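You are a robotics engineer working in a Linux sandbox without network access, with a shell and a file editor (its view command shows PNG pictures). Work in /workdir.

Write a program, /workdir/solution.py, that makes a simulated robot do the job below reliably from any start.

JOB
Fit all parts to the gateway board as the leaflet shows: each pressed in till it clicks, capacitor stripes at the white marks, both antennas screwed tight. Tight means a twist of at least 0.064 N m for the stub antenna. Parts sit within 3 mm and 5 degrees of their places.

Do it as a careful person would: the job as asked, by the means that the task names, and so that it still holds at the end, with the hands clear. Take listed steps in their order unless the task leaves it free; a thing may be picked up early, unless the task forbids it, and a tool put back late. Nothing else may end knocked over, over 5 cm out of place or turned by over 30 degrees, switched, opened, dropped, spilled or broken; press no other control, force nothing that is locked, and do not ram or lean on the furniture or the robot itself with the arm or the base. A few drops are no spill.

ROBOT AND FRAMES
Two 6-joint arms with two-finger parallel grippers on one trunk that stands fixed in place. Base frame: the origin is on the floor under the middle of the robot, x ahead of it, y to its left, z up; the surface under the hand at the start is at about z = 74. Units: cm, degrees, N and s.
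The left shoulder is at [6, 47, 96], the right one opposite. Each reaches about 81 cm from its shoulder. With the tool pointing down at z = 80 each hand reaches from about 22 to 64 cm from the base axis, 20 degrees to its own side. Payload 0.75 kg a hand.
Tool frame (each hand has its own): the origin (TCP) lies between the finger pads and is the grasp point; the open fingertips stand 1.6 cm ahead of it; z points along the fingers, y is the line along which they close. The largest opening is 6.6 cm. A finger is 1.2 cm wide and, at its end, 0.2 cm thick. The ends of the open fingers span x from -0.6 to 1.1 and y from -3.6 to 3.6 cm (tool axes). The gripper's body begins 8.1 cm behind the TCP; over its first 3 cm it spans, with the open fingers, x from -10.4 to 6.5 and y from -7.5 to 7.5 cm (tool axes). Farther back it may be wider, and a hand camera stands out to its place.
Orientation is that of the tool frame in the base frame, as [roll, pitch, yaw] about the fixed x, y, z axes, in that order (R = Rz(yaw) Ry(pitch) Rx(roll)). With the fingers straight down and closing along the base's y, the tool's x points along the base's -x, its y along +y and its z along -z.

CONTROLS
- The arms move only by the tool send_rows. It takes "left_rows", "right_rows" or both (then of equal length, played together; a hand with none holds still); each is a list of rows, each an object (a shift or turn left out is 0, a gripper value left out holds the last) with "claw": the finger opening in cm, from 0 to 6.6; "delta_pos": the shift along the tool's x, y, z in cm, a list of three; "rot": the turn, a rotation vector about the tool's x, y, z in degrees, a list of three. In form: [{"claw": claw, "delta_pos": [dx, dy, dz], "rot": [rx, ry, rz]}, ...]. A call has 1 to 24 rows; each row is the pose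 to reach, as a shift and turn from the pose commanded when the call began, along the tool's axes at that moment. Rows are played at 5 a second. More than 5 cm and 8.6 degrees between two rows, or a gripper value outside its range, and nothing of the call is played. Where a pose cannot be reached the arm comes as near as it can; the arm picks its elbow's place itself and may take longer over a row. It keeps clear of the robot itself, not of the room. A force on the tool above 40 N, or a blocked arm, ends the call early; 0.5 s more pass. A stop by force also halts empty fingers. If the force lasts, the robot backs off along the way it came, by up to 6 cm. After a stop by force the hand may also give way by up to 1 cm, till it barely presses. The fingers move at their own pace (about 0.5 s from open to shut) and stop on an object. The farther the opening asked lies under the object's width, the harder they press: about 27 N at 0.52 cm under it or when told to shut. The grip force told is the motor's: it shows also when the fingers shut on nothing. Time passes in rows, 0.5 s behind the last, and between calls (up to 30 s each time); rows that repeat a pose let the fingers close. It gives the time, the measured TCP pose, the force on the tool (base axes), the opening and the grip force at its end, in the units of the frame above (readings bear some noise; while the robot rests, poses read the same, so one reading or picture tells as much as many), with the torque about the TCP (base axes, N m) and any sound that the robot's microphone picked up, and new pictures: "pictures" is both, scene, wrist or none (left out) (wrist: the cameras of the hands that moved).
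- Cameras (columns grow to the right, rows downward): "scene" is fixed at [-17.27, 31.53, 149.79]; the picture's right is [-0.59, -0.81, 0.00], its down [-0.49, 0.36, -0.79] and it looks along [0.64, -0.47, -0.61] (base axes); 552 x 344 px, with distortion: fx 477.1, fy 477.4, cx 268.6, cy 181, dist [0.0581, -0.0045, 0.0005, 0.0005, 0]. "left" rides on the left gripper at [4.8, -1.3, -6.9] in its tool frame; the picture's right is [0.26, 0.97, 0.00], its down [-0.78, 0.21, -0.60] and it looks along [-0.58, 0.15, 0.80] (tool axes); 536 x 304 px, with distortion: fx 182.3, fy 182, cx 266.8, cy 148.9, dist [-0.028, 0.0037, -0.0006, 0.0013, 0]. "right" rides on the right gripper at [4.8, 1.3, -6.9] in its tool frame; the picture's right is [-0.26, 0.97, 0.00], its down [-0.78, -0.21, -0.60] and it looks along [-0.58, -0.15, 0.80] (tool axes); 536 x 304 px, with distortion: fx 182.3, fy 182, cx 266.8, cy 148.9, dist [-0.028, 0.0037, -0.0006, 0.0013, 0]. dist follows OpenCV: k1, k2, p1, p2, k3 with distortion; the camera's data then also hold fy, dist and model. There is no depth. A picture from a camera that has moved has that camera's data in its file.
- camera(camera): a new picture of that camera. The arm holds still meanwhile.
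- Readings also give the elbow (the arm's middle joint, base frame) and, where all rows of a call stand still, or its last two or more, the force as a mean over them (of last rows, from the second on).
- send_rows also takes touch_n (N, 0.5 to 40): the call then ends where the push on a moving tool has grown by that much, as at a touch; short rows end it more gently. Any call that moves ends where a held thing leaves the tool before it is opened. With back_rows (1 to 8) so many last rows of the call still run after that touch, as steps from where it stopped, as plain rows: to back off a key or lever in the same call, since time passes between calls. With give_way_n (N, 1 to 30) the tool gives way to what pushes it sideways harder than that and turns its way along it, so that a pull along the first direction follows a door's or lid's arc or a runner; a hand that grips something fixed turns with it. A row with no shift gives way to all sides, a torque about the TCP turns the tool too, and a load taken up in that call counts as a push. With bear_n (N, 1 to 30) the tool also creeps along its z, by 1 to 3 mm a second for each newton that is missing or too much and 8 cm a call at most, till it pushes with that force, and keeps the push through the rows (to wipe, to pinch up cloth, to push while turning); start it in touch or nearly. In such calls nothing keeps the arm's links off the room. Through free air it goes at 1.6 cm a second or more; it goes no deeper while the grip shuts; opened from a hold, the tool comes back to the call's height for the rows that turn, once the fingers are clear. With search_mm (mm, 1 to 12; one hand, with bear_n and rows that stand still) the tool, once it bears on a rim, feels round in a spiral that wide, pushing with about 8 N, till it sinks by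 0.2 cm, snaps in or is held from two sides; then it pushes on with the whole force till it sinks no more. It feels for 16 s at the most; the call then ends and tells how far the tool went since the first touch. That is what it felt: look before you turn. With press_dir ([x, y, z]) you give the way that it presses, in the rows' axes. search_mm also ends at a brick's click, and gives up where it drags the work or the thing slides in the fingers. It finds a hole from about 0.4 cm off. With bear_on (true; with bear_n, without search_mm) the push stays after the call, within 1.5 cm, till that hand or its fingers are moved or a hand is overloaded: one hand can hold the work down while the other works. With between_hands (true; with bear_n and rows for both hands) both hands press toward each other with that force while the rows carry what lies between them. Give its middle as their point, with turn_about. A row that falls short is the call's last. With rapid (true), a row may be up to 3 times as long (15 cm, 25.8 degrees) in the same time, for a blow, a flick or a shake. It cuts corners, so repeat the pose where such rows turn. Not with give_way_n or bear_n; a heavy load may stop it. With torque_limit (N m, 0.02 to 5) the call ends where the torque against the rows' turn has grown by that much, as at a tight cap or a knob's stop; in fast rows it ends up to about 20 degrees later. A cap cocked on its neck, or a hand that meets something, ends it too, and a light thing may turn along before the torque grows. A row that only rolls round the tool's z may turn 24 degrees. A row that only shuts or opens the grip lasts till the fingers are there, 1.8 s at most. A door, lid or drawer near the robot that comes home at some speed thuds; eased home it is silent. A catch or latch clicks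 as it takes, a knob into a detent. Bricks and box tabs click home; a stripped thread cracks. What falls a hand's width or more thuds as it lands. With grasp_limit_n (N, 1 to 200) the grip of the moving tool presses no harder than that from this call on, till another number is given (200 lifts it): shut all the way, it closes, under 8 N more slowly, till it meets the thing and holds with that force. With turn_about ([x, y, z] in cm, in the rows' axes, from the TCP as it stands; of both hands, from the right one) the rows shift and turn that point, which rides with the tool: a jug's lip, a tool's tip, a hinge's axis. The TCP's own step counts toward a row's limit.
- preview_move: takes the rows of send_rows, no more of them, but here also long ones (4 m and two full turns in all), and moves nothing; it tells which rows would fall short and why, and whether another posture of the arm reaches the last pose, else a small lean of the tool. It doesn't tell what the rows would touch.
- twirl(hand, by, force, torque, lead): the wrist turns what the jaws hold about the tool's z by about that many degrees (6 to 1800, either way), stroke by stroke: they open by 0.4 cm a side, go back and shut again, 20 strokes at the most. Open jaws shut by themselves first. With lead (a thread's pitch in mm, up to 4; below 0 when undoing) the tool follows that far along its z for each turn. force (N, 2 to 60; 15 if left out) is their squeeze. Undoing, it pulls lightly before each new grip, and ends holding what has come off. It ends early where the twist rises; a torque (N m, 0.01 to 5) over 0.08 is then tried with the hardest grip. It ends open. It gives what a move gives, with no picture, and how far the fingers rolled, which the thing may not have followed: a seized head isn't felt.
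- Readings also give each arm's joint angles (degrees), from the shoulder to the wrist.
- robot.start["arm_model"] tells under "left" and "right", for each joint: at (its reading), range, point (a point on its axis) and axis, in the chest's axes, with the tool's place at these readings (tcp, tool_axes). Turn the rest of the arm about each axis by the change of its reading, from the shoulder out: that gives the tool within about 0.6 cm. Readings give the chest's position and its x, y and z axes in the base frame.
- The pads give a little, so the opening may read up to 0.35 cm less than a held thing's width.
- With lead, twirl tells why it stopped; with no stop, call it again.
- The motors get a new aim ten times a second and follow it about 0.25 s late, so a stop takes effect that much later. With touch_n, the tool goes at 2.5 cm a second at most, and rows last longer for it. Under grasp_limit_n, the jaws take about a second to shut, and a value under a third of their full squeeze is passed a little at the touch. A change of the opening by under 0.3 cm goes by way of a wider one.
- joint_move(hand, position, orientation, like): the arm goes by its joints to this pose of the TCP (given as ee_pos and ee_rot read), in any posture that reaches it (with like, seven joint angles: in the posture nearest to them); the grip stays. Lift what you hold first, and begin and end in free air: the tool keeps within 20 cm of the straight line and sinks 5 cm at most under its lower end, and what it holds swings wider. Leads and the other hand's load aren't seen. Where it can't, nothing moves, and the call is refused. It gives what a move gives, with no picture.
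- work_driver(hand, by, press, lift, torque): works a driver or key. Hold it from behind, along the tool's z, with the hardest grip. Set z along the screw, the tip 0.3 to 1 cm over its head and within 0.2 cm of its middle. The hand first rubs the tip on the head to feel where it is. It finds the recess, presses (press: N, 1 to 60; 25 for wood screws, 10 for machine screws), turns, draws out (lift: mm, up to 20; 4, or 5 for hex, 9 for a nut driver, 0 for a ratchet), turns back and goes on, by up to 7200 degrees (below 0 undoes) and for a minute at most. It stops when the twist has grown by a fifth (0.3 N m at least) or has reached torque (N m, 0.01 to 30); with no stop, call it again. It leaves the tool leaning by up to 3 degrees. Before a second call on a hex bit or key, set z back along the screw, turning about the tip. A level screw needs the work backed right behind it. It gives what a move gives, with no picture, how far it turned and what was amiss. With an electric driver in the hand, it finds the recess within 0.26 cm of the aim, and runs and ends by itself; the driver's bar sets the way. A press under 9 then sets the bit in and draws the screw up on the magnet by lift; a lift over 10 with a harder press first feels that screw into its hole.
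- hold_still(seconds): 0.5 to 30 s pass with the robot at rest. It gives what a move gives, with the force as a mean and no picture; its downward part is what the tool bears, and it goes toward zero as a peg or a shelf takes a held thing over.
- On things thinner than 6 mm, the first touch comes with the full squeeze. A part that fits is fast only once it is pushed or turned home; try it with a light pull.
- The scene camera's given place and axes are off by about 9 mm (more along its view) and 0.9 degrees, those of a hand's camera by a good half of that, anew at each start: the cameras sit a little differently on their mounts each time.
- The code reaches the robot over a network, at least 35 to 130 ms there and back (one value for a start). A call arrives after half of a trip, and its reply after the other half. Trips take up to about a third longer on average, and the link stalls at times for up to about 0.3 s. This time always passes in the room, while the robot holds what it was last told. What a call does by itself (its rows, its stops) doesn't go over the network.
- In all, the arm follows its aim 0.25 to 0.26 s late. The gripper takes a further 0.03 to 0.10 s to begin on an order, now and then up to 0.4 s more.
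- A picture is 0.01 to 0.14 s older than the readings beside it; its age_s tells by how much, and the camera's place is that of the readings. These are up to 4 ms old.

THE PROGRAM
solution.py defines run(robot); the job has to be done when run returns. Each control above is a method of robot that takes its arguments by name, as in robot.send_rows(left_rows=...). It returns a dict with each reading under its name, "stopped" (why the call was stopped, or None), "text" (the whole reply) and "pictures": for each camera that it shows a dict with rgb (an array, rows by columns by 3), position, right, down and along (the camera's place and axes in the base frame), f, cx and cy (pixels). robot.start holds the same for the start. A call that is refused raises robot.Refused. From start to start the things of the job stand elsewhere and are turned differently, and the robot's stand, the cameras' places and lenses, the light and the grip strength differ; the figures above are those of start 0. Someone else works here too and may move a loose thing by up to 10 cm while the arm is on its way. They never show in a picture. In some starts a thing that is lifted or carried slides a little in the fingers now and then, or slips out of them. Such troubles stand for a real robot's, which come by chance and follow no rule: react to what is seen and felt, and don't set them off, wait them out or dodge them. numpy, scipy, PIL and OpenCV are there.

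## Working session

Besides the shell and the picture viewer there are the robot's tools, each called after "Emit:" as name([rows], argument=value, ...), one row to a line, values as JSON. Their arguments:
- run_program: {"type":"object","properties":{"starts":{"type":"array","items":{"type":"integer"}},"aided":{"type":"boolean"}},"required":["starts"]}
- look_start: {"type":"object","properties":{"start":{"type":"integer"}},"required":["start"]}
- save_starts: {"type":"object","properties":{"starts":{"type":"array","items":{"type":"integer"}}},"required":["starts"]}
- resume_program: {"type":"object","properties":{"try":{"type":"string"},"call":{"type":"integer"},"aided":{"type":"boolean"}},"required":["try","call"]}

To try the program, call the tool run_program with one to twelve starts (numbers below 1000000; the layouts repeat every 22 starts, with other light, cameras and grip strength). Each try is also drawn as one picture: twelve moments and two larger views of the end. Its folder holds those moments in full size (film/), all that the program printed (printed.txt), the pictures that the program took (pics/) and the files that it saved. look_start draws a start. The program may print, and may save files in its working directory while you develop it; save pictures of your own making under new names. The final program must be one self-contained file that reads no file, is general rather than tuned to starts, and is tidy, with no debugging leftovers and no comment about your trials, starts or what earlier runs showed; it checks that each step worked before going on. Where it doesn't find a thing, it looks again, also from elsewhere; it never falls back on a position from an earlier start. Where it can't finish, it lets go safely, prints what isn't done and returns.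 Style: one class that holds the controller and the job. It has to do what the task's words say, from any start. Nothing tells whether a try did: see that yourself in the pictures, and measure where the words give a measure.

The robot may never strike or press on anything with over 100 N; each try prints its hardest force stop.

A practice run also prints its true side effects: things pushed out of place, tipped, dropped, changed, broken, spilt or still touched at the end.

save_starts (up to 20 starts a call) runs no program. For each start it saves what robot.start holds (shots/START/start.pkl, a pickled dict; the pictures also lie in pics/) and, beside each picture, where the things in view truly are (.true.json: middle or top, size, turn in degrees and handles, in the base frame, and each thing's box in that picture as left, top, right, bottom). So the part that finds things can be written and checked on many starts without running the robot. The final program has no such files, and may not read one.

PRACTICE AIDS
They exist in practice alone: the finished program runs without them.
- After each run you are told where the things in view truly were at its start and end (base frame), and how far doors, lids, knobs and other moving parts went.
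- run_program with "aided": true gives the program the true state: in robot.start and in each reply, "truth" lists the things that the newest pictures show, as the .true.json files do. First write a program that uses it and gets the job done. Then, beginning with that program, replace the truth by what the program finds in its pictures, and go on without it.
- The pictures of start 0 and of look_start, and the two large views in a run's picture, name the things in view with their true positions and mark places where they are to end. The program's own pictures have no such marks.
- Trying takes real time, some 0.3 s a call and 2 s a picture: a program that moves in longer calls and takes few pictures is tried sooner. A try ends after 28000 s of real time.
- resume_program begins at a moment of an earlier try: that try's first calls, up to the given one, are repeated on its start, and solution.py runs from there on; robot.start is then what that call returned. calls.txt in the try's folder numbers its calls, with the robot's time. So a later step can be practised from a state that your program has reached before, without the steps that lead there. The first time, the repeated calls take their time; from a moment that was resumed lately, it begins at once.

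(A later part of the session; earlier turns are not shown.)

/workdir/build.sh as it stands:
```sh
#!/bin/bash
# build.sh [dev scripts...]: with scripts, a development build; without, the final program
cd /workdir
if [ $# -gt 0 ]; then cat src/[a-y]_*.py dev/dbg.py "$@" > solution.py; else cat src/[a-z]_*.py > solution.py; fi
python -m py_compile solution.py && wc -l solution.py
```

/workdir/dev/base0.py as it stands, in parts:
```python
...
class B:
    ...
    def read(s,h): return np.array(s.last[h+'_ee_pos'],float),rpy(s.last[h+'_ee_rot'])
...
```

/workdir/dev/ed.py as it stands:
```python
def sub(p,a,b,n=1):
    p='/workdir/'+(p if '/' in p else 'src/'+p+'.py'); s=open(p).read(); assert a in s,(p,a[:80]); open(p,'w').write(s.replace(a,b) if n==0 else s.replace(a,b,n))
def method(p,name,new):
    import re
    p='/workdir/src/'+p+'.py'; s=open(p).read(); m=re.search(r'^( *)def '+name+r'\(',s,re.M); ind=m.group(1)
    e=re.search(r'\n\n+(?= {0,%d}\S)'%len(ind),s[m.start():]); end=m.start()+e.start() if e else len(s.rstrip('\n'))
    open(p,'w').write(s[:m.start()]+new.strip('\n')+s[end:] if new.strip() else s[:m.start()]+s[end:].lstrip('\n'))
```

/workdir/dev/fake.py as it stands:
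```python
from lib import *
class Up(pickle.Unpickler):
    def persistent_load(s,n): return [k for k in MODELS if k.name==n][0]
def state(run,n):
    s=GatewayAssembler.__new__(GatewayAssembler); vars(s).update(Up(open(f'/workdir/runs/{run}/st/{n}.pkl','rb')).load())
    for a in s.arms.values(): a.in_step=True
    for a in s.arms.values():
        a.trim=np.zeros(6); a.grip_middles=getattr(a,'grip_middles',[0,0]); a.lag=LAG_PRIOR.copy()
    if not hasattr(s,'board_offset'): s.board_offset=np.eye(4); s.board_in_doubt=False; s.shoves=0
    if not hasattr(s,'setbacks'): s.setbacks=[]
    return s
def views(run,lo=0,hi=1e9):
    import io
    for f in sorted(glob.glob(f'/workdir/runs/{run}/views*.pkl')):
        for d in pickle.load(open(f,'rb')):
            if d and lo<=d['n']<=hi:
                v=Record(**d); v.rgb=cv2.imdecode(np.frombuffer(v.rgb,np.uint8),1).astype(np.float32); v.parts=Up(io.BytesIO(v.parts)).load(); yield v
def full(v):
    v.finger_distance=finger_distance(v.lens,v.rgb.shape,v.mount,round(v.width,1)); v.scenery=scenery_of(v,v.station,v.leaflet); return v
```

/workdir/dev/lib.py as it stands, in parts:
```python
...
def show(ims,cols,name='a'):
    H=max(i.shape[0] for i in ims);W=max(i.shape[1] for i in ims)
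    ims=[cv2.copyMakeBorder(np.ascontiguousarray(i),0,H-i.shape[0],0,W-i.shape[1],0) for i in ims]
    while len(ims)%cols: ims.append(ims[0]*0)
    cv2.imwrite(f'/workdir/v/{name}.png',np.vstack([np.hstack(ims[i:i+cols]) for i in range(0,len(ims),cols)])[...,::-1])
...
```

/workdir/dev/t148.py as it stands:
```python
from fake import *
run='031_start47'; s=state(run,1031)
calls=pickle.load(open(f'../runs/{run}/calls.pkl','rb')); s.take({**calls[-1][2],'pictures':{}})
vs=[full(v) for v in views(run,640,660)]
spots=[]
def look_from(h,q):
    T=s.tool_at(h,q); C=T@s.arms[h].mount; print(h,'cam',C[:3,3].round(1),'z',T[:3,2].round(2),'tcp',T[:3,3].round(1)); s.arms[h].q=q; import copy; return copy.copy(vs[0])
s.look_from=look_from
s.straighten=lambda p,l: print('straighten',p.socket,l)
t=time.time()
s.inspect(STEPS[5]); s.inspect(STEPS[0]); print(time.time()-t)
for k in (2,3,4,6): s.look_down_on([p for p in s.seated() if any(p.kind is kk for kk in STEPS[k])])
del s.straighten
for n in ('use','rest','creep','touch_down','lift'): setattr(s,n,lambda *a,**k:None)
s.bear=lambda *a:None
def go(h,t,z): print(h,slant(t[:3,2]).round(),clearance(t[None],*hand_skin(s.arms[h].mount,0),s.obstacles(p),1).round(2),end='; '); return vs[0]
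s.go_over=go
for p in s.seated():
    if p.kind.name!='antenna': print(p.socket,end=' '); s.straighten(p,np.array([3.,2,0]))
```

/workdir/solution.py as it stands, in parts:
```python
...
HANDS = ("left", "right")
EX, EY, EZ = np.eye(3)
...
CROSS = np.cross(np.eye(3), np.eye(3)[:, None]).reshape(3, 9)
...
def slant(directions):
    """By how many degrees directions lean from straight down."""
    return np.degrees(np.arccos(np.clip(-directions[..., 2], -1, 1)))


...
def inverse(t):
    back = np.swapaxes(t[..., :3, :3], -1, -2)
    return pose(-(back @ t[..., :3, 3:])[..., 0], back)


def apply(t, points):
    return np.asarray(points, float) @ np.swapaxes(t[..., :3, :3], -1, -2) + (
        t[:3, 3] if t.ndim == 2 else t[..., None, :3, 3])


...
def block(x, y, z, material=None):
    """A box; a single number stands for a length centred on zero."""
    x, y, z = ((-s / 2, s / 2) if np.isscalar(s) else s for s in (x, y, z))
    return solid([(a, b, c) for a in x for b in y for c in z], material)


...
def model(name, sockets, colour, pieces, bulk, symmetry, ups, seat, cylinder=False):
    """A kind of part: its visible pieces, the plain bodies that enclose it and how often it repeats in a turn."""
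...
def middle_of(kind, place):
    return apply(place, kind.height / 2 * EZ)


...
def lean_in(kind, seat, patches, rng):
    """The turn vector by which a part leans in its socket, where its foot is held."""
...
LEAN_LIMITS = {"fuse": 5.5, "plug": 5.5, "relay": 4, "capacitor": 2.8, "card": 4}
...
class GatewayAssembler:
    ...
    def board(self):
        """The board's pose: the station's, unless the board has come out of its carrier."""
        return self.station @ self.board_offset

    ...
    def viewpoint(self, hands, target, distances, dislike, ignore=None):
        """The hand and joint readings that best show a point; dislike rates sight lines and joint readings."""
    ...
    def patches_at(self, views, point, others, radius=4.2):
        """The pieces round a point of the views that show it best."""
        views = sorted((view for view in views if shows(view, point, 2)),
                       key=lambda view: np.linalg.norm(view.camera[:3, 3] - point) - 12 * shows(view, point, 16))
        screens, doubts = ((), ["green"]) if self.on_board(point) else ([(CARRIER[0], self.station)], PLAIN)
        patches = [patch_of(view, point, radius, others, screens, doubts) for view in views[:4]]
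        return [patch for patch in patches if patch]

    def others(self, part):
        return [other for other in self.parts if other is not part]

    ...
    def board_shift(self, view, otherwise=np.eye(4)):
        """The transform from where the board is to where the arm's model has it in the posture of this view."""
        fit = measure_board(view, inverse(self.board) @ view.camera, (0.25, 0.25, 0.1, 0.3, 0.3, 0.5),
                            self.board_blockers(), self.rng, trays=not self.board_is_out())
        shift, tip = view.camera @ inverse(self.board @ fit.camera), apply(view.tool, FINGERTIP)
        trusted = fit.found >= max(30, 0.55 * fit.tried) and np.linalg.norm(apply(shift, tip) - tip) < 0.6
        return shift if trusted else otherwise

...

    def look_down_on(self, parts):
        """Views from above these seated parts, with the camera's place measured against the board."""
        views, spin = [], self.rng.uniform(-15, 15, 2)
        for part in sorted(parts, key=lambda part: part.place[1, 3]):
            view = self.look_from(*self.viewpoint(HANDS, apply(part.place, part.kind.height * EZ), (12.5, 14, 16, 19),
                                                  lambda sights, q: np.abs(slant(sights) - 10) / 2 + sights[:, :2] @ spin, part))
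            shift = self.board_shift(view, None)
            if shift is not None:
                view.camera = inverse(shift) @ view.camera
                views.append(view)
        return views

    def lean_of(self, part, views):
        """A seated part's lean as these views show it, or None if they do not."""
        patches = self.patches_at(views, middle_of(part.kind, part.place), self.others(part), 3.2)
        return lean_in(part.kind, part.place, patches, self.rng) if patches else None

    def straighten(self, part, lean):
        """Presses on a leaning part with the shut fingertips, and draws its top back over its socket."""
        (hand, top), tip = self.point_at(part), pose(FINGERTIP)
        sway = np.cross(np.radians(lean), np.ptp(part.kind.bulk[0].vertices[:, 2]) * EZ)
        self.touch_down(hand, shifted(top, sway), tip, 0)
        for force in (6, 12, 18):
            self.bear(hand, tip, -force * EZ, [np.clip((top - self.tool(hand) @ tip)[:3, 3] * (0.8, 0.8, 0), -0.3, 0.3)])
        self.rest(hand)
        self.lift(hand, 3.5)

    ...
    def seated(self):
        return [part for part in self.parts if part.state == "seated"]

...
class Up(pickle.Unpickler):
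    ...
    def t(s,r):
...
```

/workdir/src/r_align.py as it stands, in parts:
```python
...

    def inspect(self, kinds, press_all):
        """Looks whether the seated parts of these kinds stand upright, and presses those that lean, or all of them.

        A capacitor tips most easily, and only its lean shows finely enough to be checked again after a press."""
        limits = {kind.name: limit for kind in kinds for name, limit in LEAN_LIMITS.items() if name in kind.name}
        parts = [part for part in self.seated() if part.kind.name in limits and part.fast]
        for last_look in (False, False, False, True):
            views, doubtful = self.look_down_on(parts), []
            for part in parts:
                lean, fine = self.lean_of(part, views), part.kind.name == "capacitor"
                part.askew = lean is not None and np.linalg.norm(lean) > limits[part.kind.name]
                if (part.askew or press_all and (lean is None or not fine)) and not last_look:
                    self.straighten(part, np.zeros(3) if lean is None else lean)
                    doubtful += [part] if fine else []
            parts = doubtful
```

```bash
cd /workdir/dev; cat > e52.py <<'E'
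from ed import *
method('r_align','inspect','''
    def inspect(self, kinds, press_all):
        """Looks whether the seated parts of these kinds stand upright, and presses those that lean, or all of them.

        A capacitor tips most easily, and only its lean shows finely enough to be checked again after a press."""
        limits = {kind.name: limit for kind in kinds for name, limit in LEAN_LIMITS.items() if name in kind.name}
        parts = [part for part in self.seated() if part.kind.name in limits and part.fast]
        for look in range(4):
            views, pressed = self.look_down_on(parts), []
            for part in parts:
                lean = self.lean_of(part, views)
                part.askew = np.linalg.norm(lean) > limits[part.kind.name]
                if part.askew and look < 3 or press_all and look == 0:
                    self.straighten(part, lean)
                    pressed.append(part)
            parts = [part for part in pressed if part.kind.name == "capacitor"]
''')
method('r_align','lean_of','''
    def lean_of(self, part, views):
        """As much of a seated part's lean as these views show."""
        patches = self.patches_at(views, middle_of(part.kind, part.place), self.others(part), 3.2)
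        return lean_in(part.kind, part.place, patches, self.rng) if patches else np.zeros(3)
''')
method('r_align','look_down_on','''
    def look_down_on(self, parts):
        """Views from above these seated parts, with the camera's place measured against the board."""
        views, spin = [], self.rng.uniform(-15, 15, 2)

        def dislike(sights, q):
            return np.abs(slant(sights) - 10) / 2 + sights[:, :2] @ spin + np.maximum(50 - q[:, 2], 0) / 3

        for part in sorted(parts, key=lambda part: part.place[1, 3]):
            top = apply(part.place, part.kind.height * EZ)
            view = self.look_from(*self.viewpoint(HANDS, top, (12.5, 14, 16, 19), dislike, part))
            shift = self.board_shift(view, None)
            if shift is not None:
                view.camera = inverse(shift) @ view.camera
                views.append(view)
        return views
''')
sub('r_align','sway = np.cross(np.radians(lean),','sway = np.cross(np.radians(lean.clip(-15, 15)),')
sub('dev/fake.py',"    return s\n","    if not hasattr(s,'print_shares'): s.print_shares=[]\n    return s\n")
E
python e52.py; sed -i 's/s.inspect(STEPS\[5\]); s.inspect(STEPS\[0\])/s.inspect(STEPS[5],True); s.inspect(STEPS[0],True); s.inspect(STEPS[4],True)/' t148.py; python t148.py | cut -c1-80 | head -22; cd ..; ./build.sh; awk '{print length}' solution.py | sort -n | awk '{a[int($1/10)*10]++} END{for(k in a) if(k+0>=110) print k,a[k]}' | sort -n; head -32 solution.py; awk 'length>134{print FILENAME":"FNR": "$0}' src/*.py
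```

```text
right cam [ 45.7 -10.4  91.8] z [-0.1   0.18 -0.98] tcp [ 48.2 -12.7  85.2]
right cam [46.7 -6.1 91.8] z [-0.    0.21 -0.98] tcp [47.7 -9.2 85.2]
straighten C2 [-9.041 -7.799  0.   ]
straighten C1 [ 0.66   0.348 -0.   ]
right cam [ 45.7 -10.4  91.8] z [-0.1   0.18 -0.98] tcp [ 48.2 -12.7  85.2]
right cam [44.5 -9.9 91.5] z [ 0.    0.41 -0.91] tcp [ 47.6 -10.5  84.8]
straighten C2 [ 20.188 -16.504  -0.   ]
right cam [ 47.  -12.7  92.1] z [-0.2   0.35 -0.91] tcp [ 48.7 -13.7  84.9]
straighten C2 [ -1.411 -14.81   -0.   ]
right cam [ 45.7 -10.4  91.8] z [-0.1   0.18 -0.98] tcp [ 48.2 -12.7  85.2]
right cam [ 42.2 -29.8  92.3] z [-0.1   0.18 -0.98] tcp [ 42.5 -33.1  85.7]
right cam [ 42.2 -27.2  92.3] z [-0.1   0.18 -0.98] tcp [ 42.6 -30.5  85.7]
right cam [ 42.2 -24.6  92.3] z [-0.1   0.18 -0.98] tcp [ 42.6 -27.9  85.7]
straighten K1 [0. 0. 0.]
straighten K2 [0. 0. 0.]
straighten K3 [0. 0. 0.]
1.607530117034912
right cam [ 42.3 -21.8  90.9] z [-0.1   0.18 -0.98] tcp [ 42.7 -25.1  84.3]
right cam [ 42.3 -19.2  90.9] z [-0.1   0.18 -0.98] tcp [ 42.7 -22.5  84.3]
right cam [ 39.6 -16.2  91.4] z [-0.1   0.18 -0.98] tcp [ 42.1 -18.4  84.8]
right cam [ 39.6 -11.4  91.4] z [-0.1   0.18 -0.98] tcp [ 42.1 -13.6  84.8]
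right cam [39.7 -7.3 91.4] z [-0.1   0.18 -0.98] tcp [42.1 -9.5 84.8]
2862 solution.py
110 145
120 67
130 21
150 1
160 2
"""Fits all parts to the gateway board in the order of the leaflet. Units: cm, degrees, N, s."""
import contextlib
import functools
import itertools
import re
from types import SimpleNamespace as Record

import cv2
import numpy as np
from scipy.spatial import ConvexHull
from scipy.spatial.transform import Rotation

Trouble = RuntimeError

# ---------------------------------------------------------------- geometry

HANDS = ("left", "right")
EX, EY, EZ = np.eye(3)
DOWN = np.diag([-1.0, 1.0, -1.0])


CROSS = np.cross(np.eye(3), np.eye(3)[:, None]).reshape(3, 9)


def turn(vector):
    """Rotation matrices of rotation vectors in degrees."""
    v = np.radians(vector)
    angle = np.sqrt((v * v).sum(-1) + 1e-20)[..., None, None]
    k = (v @ CROSS).reshape(v.shape[:-1] + (3, 3)) / angle
    return np.eye(3) + np.sin(angle) * k + (1 - np.cos(angle)) * (k @ k)


src/b_parts.py:126:     return model(colour + " fuse", [socket], colour, pieces, [block(1.85, 0.5, (0.65, 1.9)), block(1.44, 0.08, (0, 0.65))], 2, [(0, 1, 0.055)], (0, 0, 0.2))
src/b_parts.py:130:     bulk = [block((-0.66, 0.69), 0.762 * ways - 0.03, (0.9, 2.49), "green"), block((-0.25, 0.65), 0.762 * ways - 0.2, (0, 0.9), "green")]
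src/b_parts.py:141:     return model("relay", ["K1", "K2", "K3"], "orange", pieces, [block(2.4, 1.6, (0.8, 3.4)), block(1.7, 0.88, (0, 0.8))], 2, [EZ, EX, EY, -EZ], (-0.05, 0, 0.18))
src/b_parts.py:157:     return model(colour + " radio card", [socket], "white", pieces, [block(1.16, 3.4, (0.7, 3.5)), block(0.16, 2.8, (0, 0.7))], 1, [-EX, EX, EY, -EY, -EZ], (0, 0, 0.2))
```

```bash
cd /workdir/dev; cat > e53.py <<'E'
from ed import *
sub('r_align','''        sway = np.cross(np.radians(lean.clip(-15, 15)), np.ptp(part.kind.bulk[0].vertices[:, 2]) * EZ)
''','''        size = np.ptp(part.kind.bulk[0].vertices, axis=0)
        sway = np.cross(np.radians(lean), size * EZ).clip(-0.3 * size, 0.3 * size)
''')
sub('b_parts','''    return model(colour + " fuse", [socket], colour, pieces, [block(1.85, 0.5, (0.65, 1.9)), block(1.44, 0.08, (0, 0.65))], 2,''','''    bulk = [block(1.85, 0.5, (0.65, 1.9)), block(1.44, 0.08, (0, 0.65))]
    return model(colour + " fuse", [socket], colour, pieces, bulk, 2,''')
sub('b_parts','''(0.9, 2.49), "green"), block((-0.25''','''(0.9, 2.49), "green"),
            block((-0.25''')
sub('b_parts','''    return model("relay", ["K1", "K2", "K3"], "orange", pieces, [block(2.4, 1.6, (0.8, 3.4)), block(1.7, 0.88, (0, 0.8))], 2,''','''    bulk = [block(2.4, 1.6, (0.8, 3.4)), block(1.7, 0.88, (0, 0.8))]
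    return model("relay", ["K1", "K2", "K3"], "orange", pieces, bulk, 2,''')
sub('b_parts','''    return model(colour + " radio card", [socket], "white", pieces, [block(1.16, 3.4, (0.7, 3.5)), block(0.16, 2.8, (0, 0.7))], 1,''','''    bulk = [block(1.16, 3.4, (0.7, 3.5)), block(0.16, 2.8, (0, 0.7))]
    return model(colour + " radio card", [socket], "white", pieces, bulk, 1,''')
sub('a_geo','''-1.0])


CROSS''','''-1.0])
CROSS''')
E
python e53.py; cd ..; ./build.sh; grep -n "#" solution.py | grep -v "# -----" | cut -c1-150; grep -n "print(\|open(\|import " solution.py | cut -c1-110; python - <<'E'
import ast,re,collections,builtins
src=open('/workdir/solution.py').read(); t=ast.parse(src)
words=collections.Counter(re.findall(r'[A-Za-z_]\w*',src))
names=[n.name for n in ast.walk(t) if isinstance(n,(ast.FunctionDef,ast.ClassDef))]+[x.id for n in t.body if isinstance(n,ast.Assign) for tt in n.targets for x in ast.walk(tt) if isinstance(x,ast.Name)]
print('unused',[n for n in names if words[n]<2]); print('classes',[n.name for n in ast.walk(t) if isinstance(n,ast.ClassDef)])
stores={n.id for n in ast.walk(t) if isinstance(n,ast.Name) and isinstance(n.ctx,ast.Store)}|set(names)|{a.arg for n in ast.walk(t) if isinstance(n,ast.arguments) for a in n.args+n.kwonlyargs+[x for x in(n.vararg,n.kwarg) if x]}|set(dir(builtins))|{(a.asname or a.name) for n in ast.walk(t) if isinstance(n,(ast.Import,ast.ImportFrom)) for a in n.names}
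print('undefined',{n.id for n in ast.walk(t) if isinstance(n,ast.Name)}-stores)
attrs={n.attr for n in ast.walk(t) if isinstance(n,ast.Attribute) and isinstance(n.value,ast.Name) and n.value.id=='self' and isinstance(n.ctx,ast.Load)}
st={n.attr for n in ast.walk(t) if isinstance(n,ast.Attribute) and isinstance(n.ctx,ast.Store)}|set(names)
print('self attrs',attrs-st)
L=src.split('\n')
for i,l in enumerate(L):
    if '# -----' in l and (L[i-1].strip() or L[i+1].strip()): print('spacing',i+1,l[-40:])
E
```

```text
2865 solution.py
250:JOINT_STIFFNESS = np.array([200, 230, 200, 100, 110, 30])  # N m per radian
251:JOINT_LEVERS = np.array([1, 1, 1, 0.3, 0.4, 0.2])  # roughly, cm at the tool per degree
256:# How uncertain an arm is at the start: joint offsets, shift and turn of its base and of its camera.
258:# How far each joint trails its command: constant, by the weight it bears, by its direction of travel, by both.
262:# The finger on the tool's +y side, with y counted from its gripping face.
277:# Where in the tool's frame the hand camera has a free sight, between the open fingers.
279:# Tool orientations to choose from: a lean in any direction, and any spin about the tool's own axis.
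412:# Its frame: origin in the middle of the board's surface, x away from the robot, y to the left.
418:# The trays' pockets: middle, extent in x and y, height.
425:# The leaflet's easel, in a frame at the middle of its foot.
428:# Printed frames round the sockets: x from, x to, y from, y to.
437:# Sockets: middle, extent in x and y, height.
449:# The plugs' headers have a wall at the back, of this height.
482:# Each part's frame has the station's axes when the part is seated, and its origin at the part's lowest end.
484:# Clouds of each material's colours in (warmth, tint, lightness): the middle, and the spread's triangular root.
506:# How much a colour speaks for a material, where that is not the usual: for its own colour and against all others.
519:# Details that show as small dark (-1) or bright (1) spots, and how much that counts.
648:# The leaflet's steps, in order.
1104:# Per round of the search: blur, shift and turn of the trials, trials for each pose, poses kept.
1331:# Points on a finger's gripping face, counted from the fingertip, and the area that each stands for.
1336:# The point between the pads with which an antenna is turned, and its height and width at the nut and at the rod.
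1341:# By how much the twist must grow (N m) for an antenna to count as tight.
1343:# What it costs to lay a part down and take it up anew, against the cost of an awkward grasp.
1345:# And what it costs on top of that to stand it on its narrow foot.
1347:# Sideways shifts that help a pressed part slide down the bevel of its socket.
1349:# Offsets at which a socket may truly lie from where a part is aimed.
1351:# The parts that can lean in their sockets, and the measured lean at which they are righted.
2097:            # A part that is seated between the hand and a free socket would be in the way there.
2300:        # A pose that merely hides a glaring face scores better too, so one that shows less must gain more.
2748:        # The ends of a leaning fuse are easily mistaken, so it is laid flat first.
2:import contextlib
3:import functools
4:import itertools
5:import re
6:from types import SimpleNamespace as Record
8:import cv2
9:import numpy as np
10:from scipy.spatial import ConvexHull
11:from scipy.spatial.transform import Rotation
2812:        print("At %.0f s: %s." % (self.reply["clock"], trouble))
2861:        print("Not done: %s." % ", ".join(undone) if undone else "All parts clicked in, and both antennas
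unused ['run', '__init__']
classes ['GatewayAssembler']
undefined set()
self attrs set()
spacing 411 ---------------------------- the station
spacing 481 ------------------------------ the parts
spacing 654 -------- measuring with the hand cameras
spacing 2622 ----------------- screwing an antenna on
spacing 2690 -------------------------------- the job
```

```bash
cd /workdir; sed -i '1i\\' src/r_screw.py src/s_job.py; ./build.sh; sed -n '408,412p;478,482p;651,657p' solution.py | cut -c1-100
```

```text
2867 solution.py
    return [(body, tool @ pose(side * width / 2 * EY)) for body, side in FINGERS]


# ---------------------------------------------------------------- the station
# Its frame: origin in the middle of the board's surface, x away from the robot, y to the left.
    return along_lines(np.concatenate(lines), 1.0)


# ---------------------------------------------------------------- the parts
# Each part's frame has the station's axes when the part is seated, and its origin at the part's low
         [terminal_plug(3, "J1"), terminal_plug(4, "J2"), terminal_plug(5, "J3")], [relay()], [capac
         [radio_card("orange", "M1", 0.5), radio_card("purple", "M2", -0.5)], [antenna()])
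MODELS = [kind for step in STEPS for kind in step]
# ---------------------------------------------------------------- measuring with the hand cameras

def pixel_slopes(lens, camera, points, normals):
    """How far each point's pixel moves along its normal as the point moves along the outer axes."""
```

```bash
cd /workdir; printf '\n\n' >> src/b_parts.py; ./build.sh; sed -n '652,658p' solution.py | cut -c1-80; rm -rf src_v9; cp -r src src_v9; cp solution.py final_C.py; tail -25 solution.py
```

```text
2869 solution.py
         [radio_card("orange", "M1", 0.5), radio_card("purple", "M2", -0.5)], [a
MODELS = [kind for step in STEPS for kind in step]


# ---------------------------------------------------------------- measuring wit

def pixel_slopes(lens, camera, points, normals):
            elif part:
                self.attempt(self.advance, part, self.open_sockets(part.kind))
            elif wanted and sweeps < 4:
                sweeps += not self.vacated
                self.attempt(self.search, wanted, sweeps > 1)
            else:
                return

    def work(self):
        """The whole job; ends with the hands empty and clear, and says what is not done."""
        if any(self.attempt(self.prepare) for _ in range(3)):
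            for last_round, kinds in itertools.product((False, True), STEPS):
                self.fit_step(kinds)
                any(self.attempt(self.inspect, kinds, last_round) for _ in range(3))
            for hand in HANDS:
                any(self.attempt(self.park, hand) for _ in range(3))
        undone = ["%s in %s" % (kind.name, socket) for kind in MODELS for socket in self.free_sockets(kind)]
        undone += ["tightening of " + part.socket for part in self.seated() if not part.fast]
        undone += ["straightening of " + part.socket for part in self.seated() if part.askew]
        undone += ["putting the board back in its carrier"] * int(self.board_is_out())
        print("Not done: %s." % ", ".join(undone) if undone else "All parts clicked in, and both antennas are tight.")


def run(robot):
    GatewayAssembler(robot).work()
```

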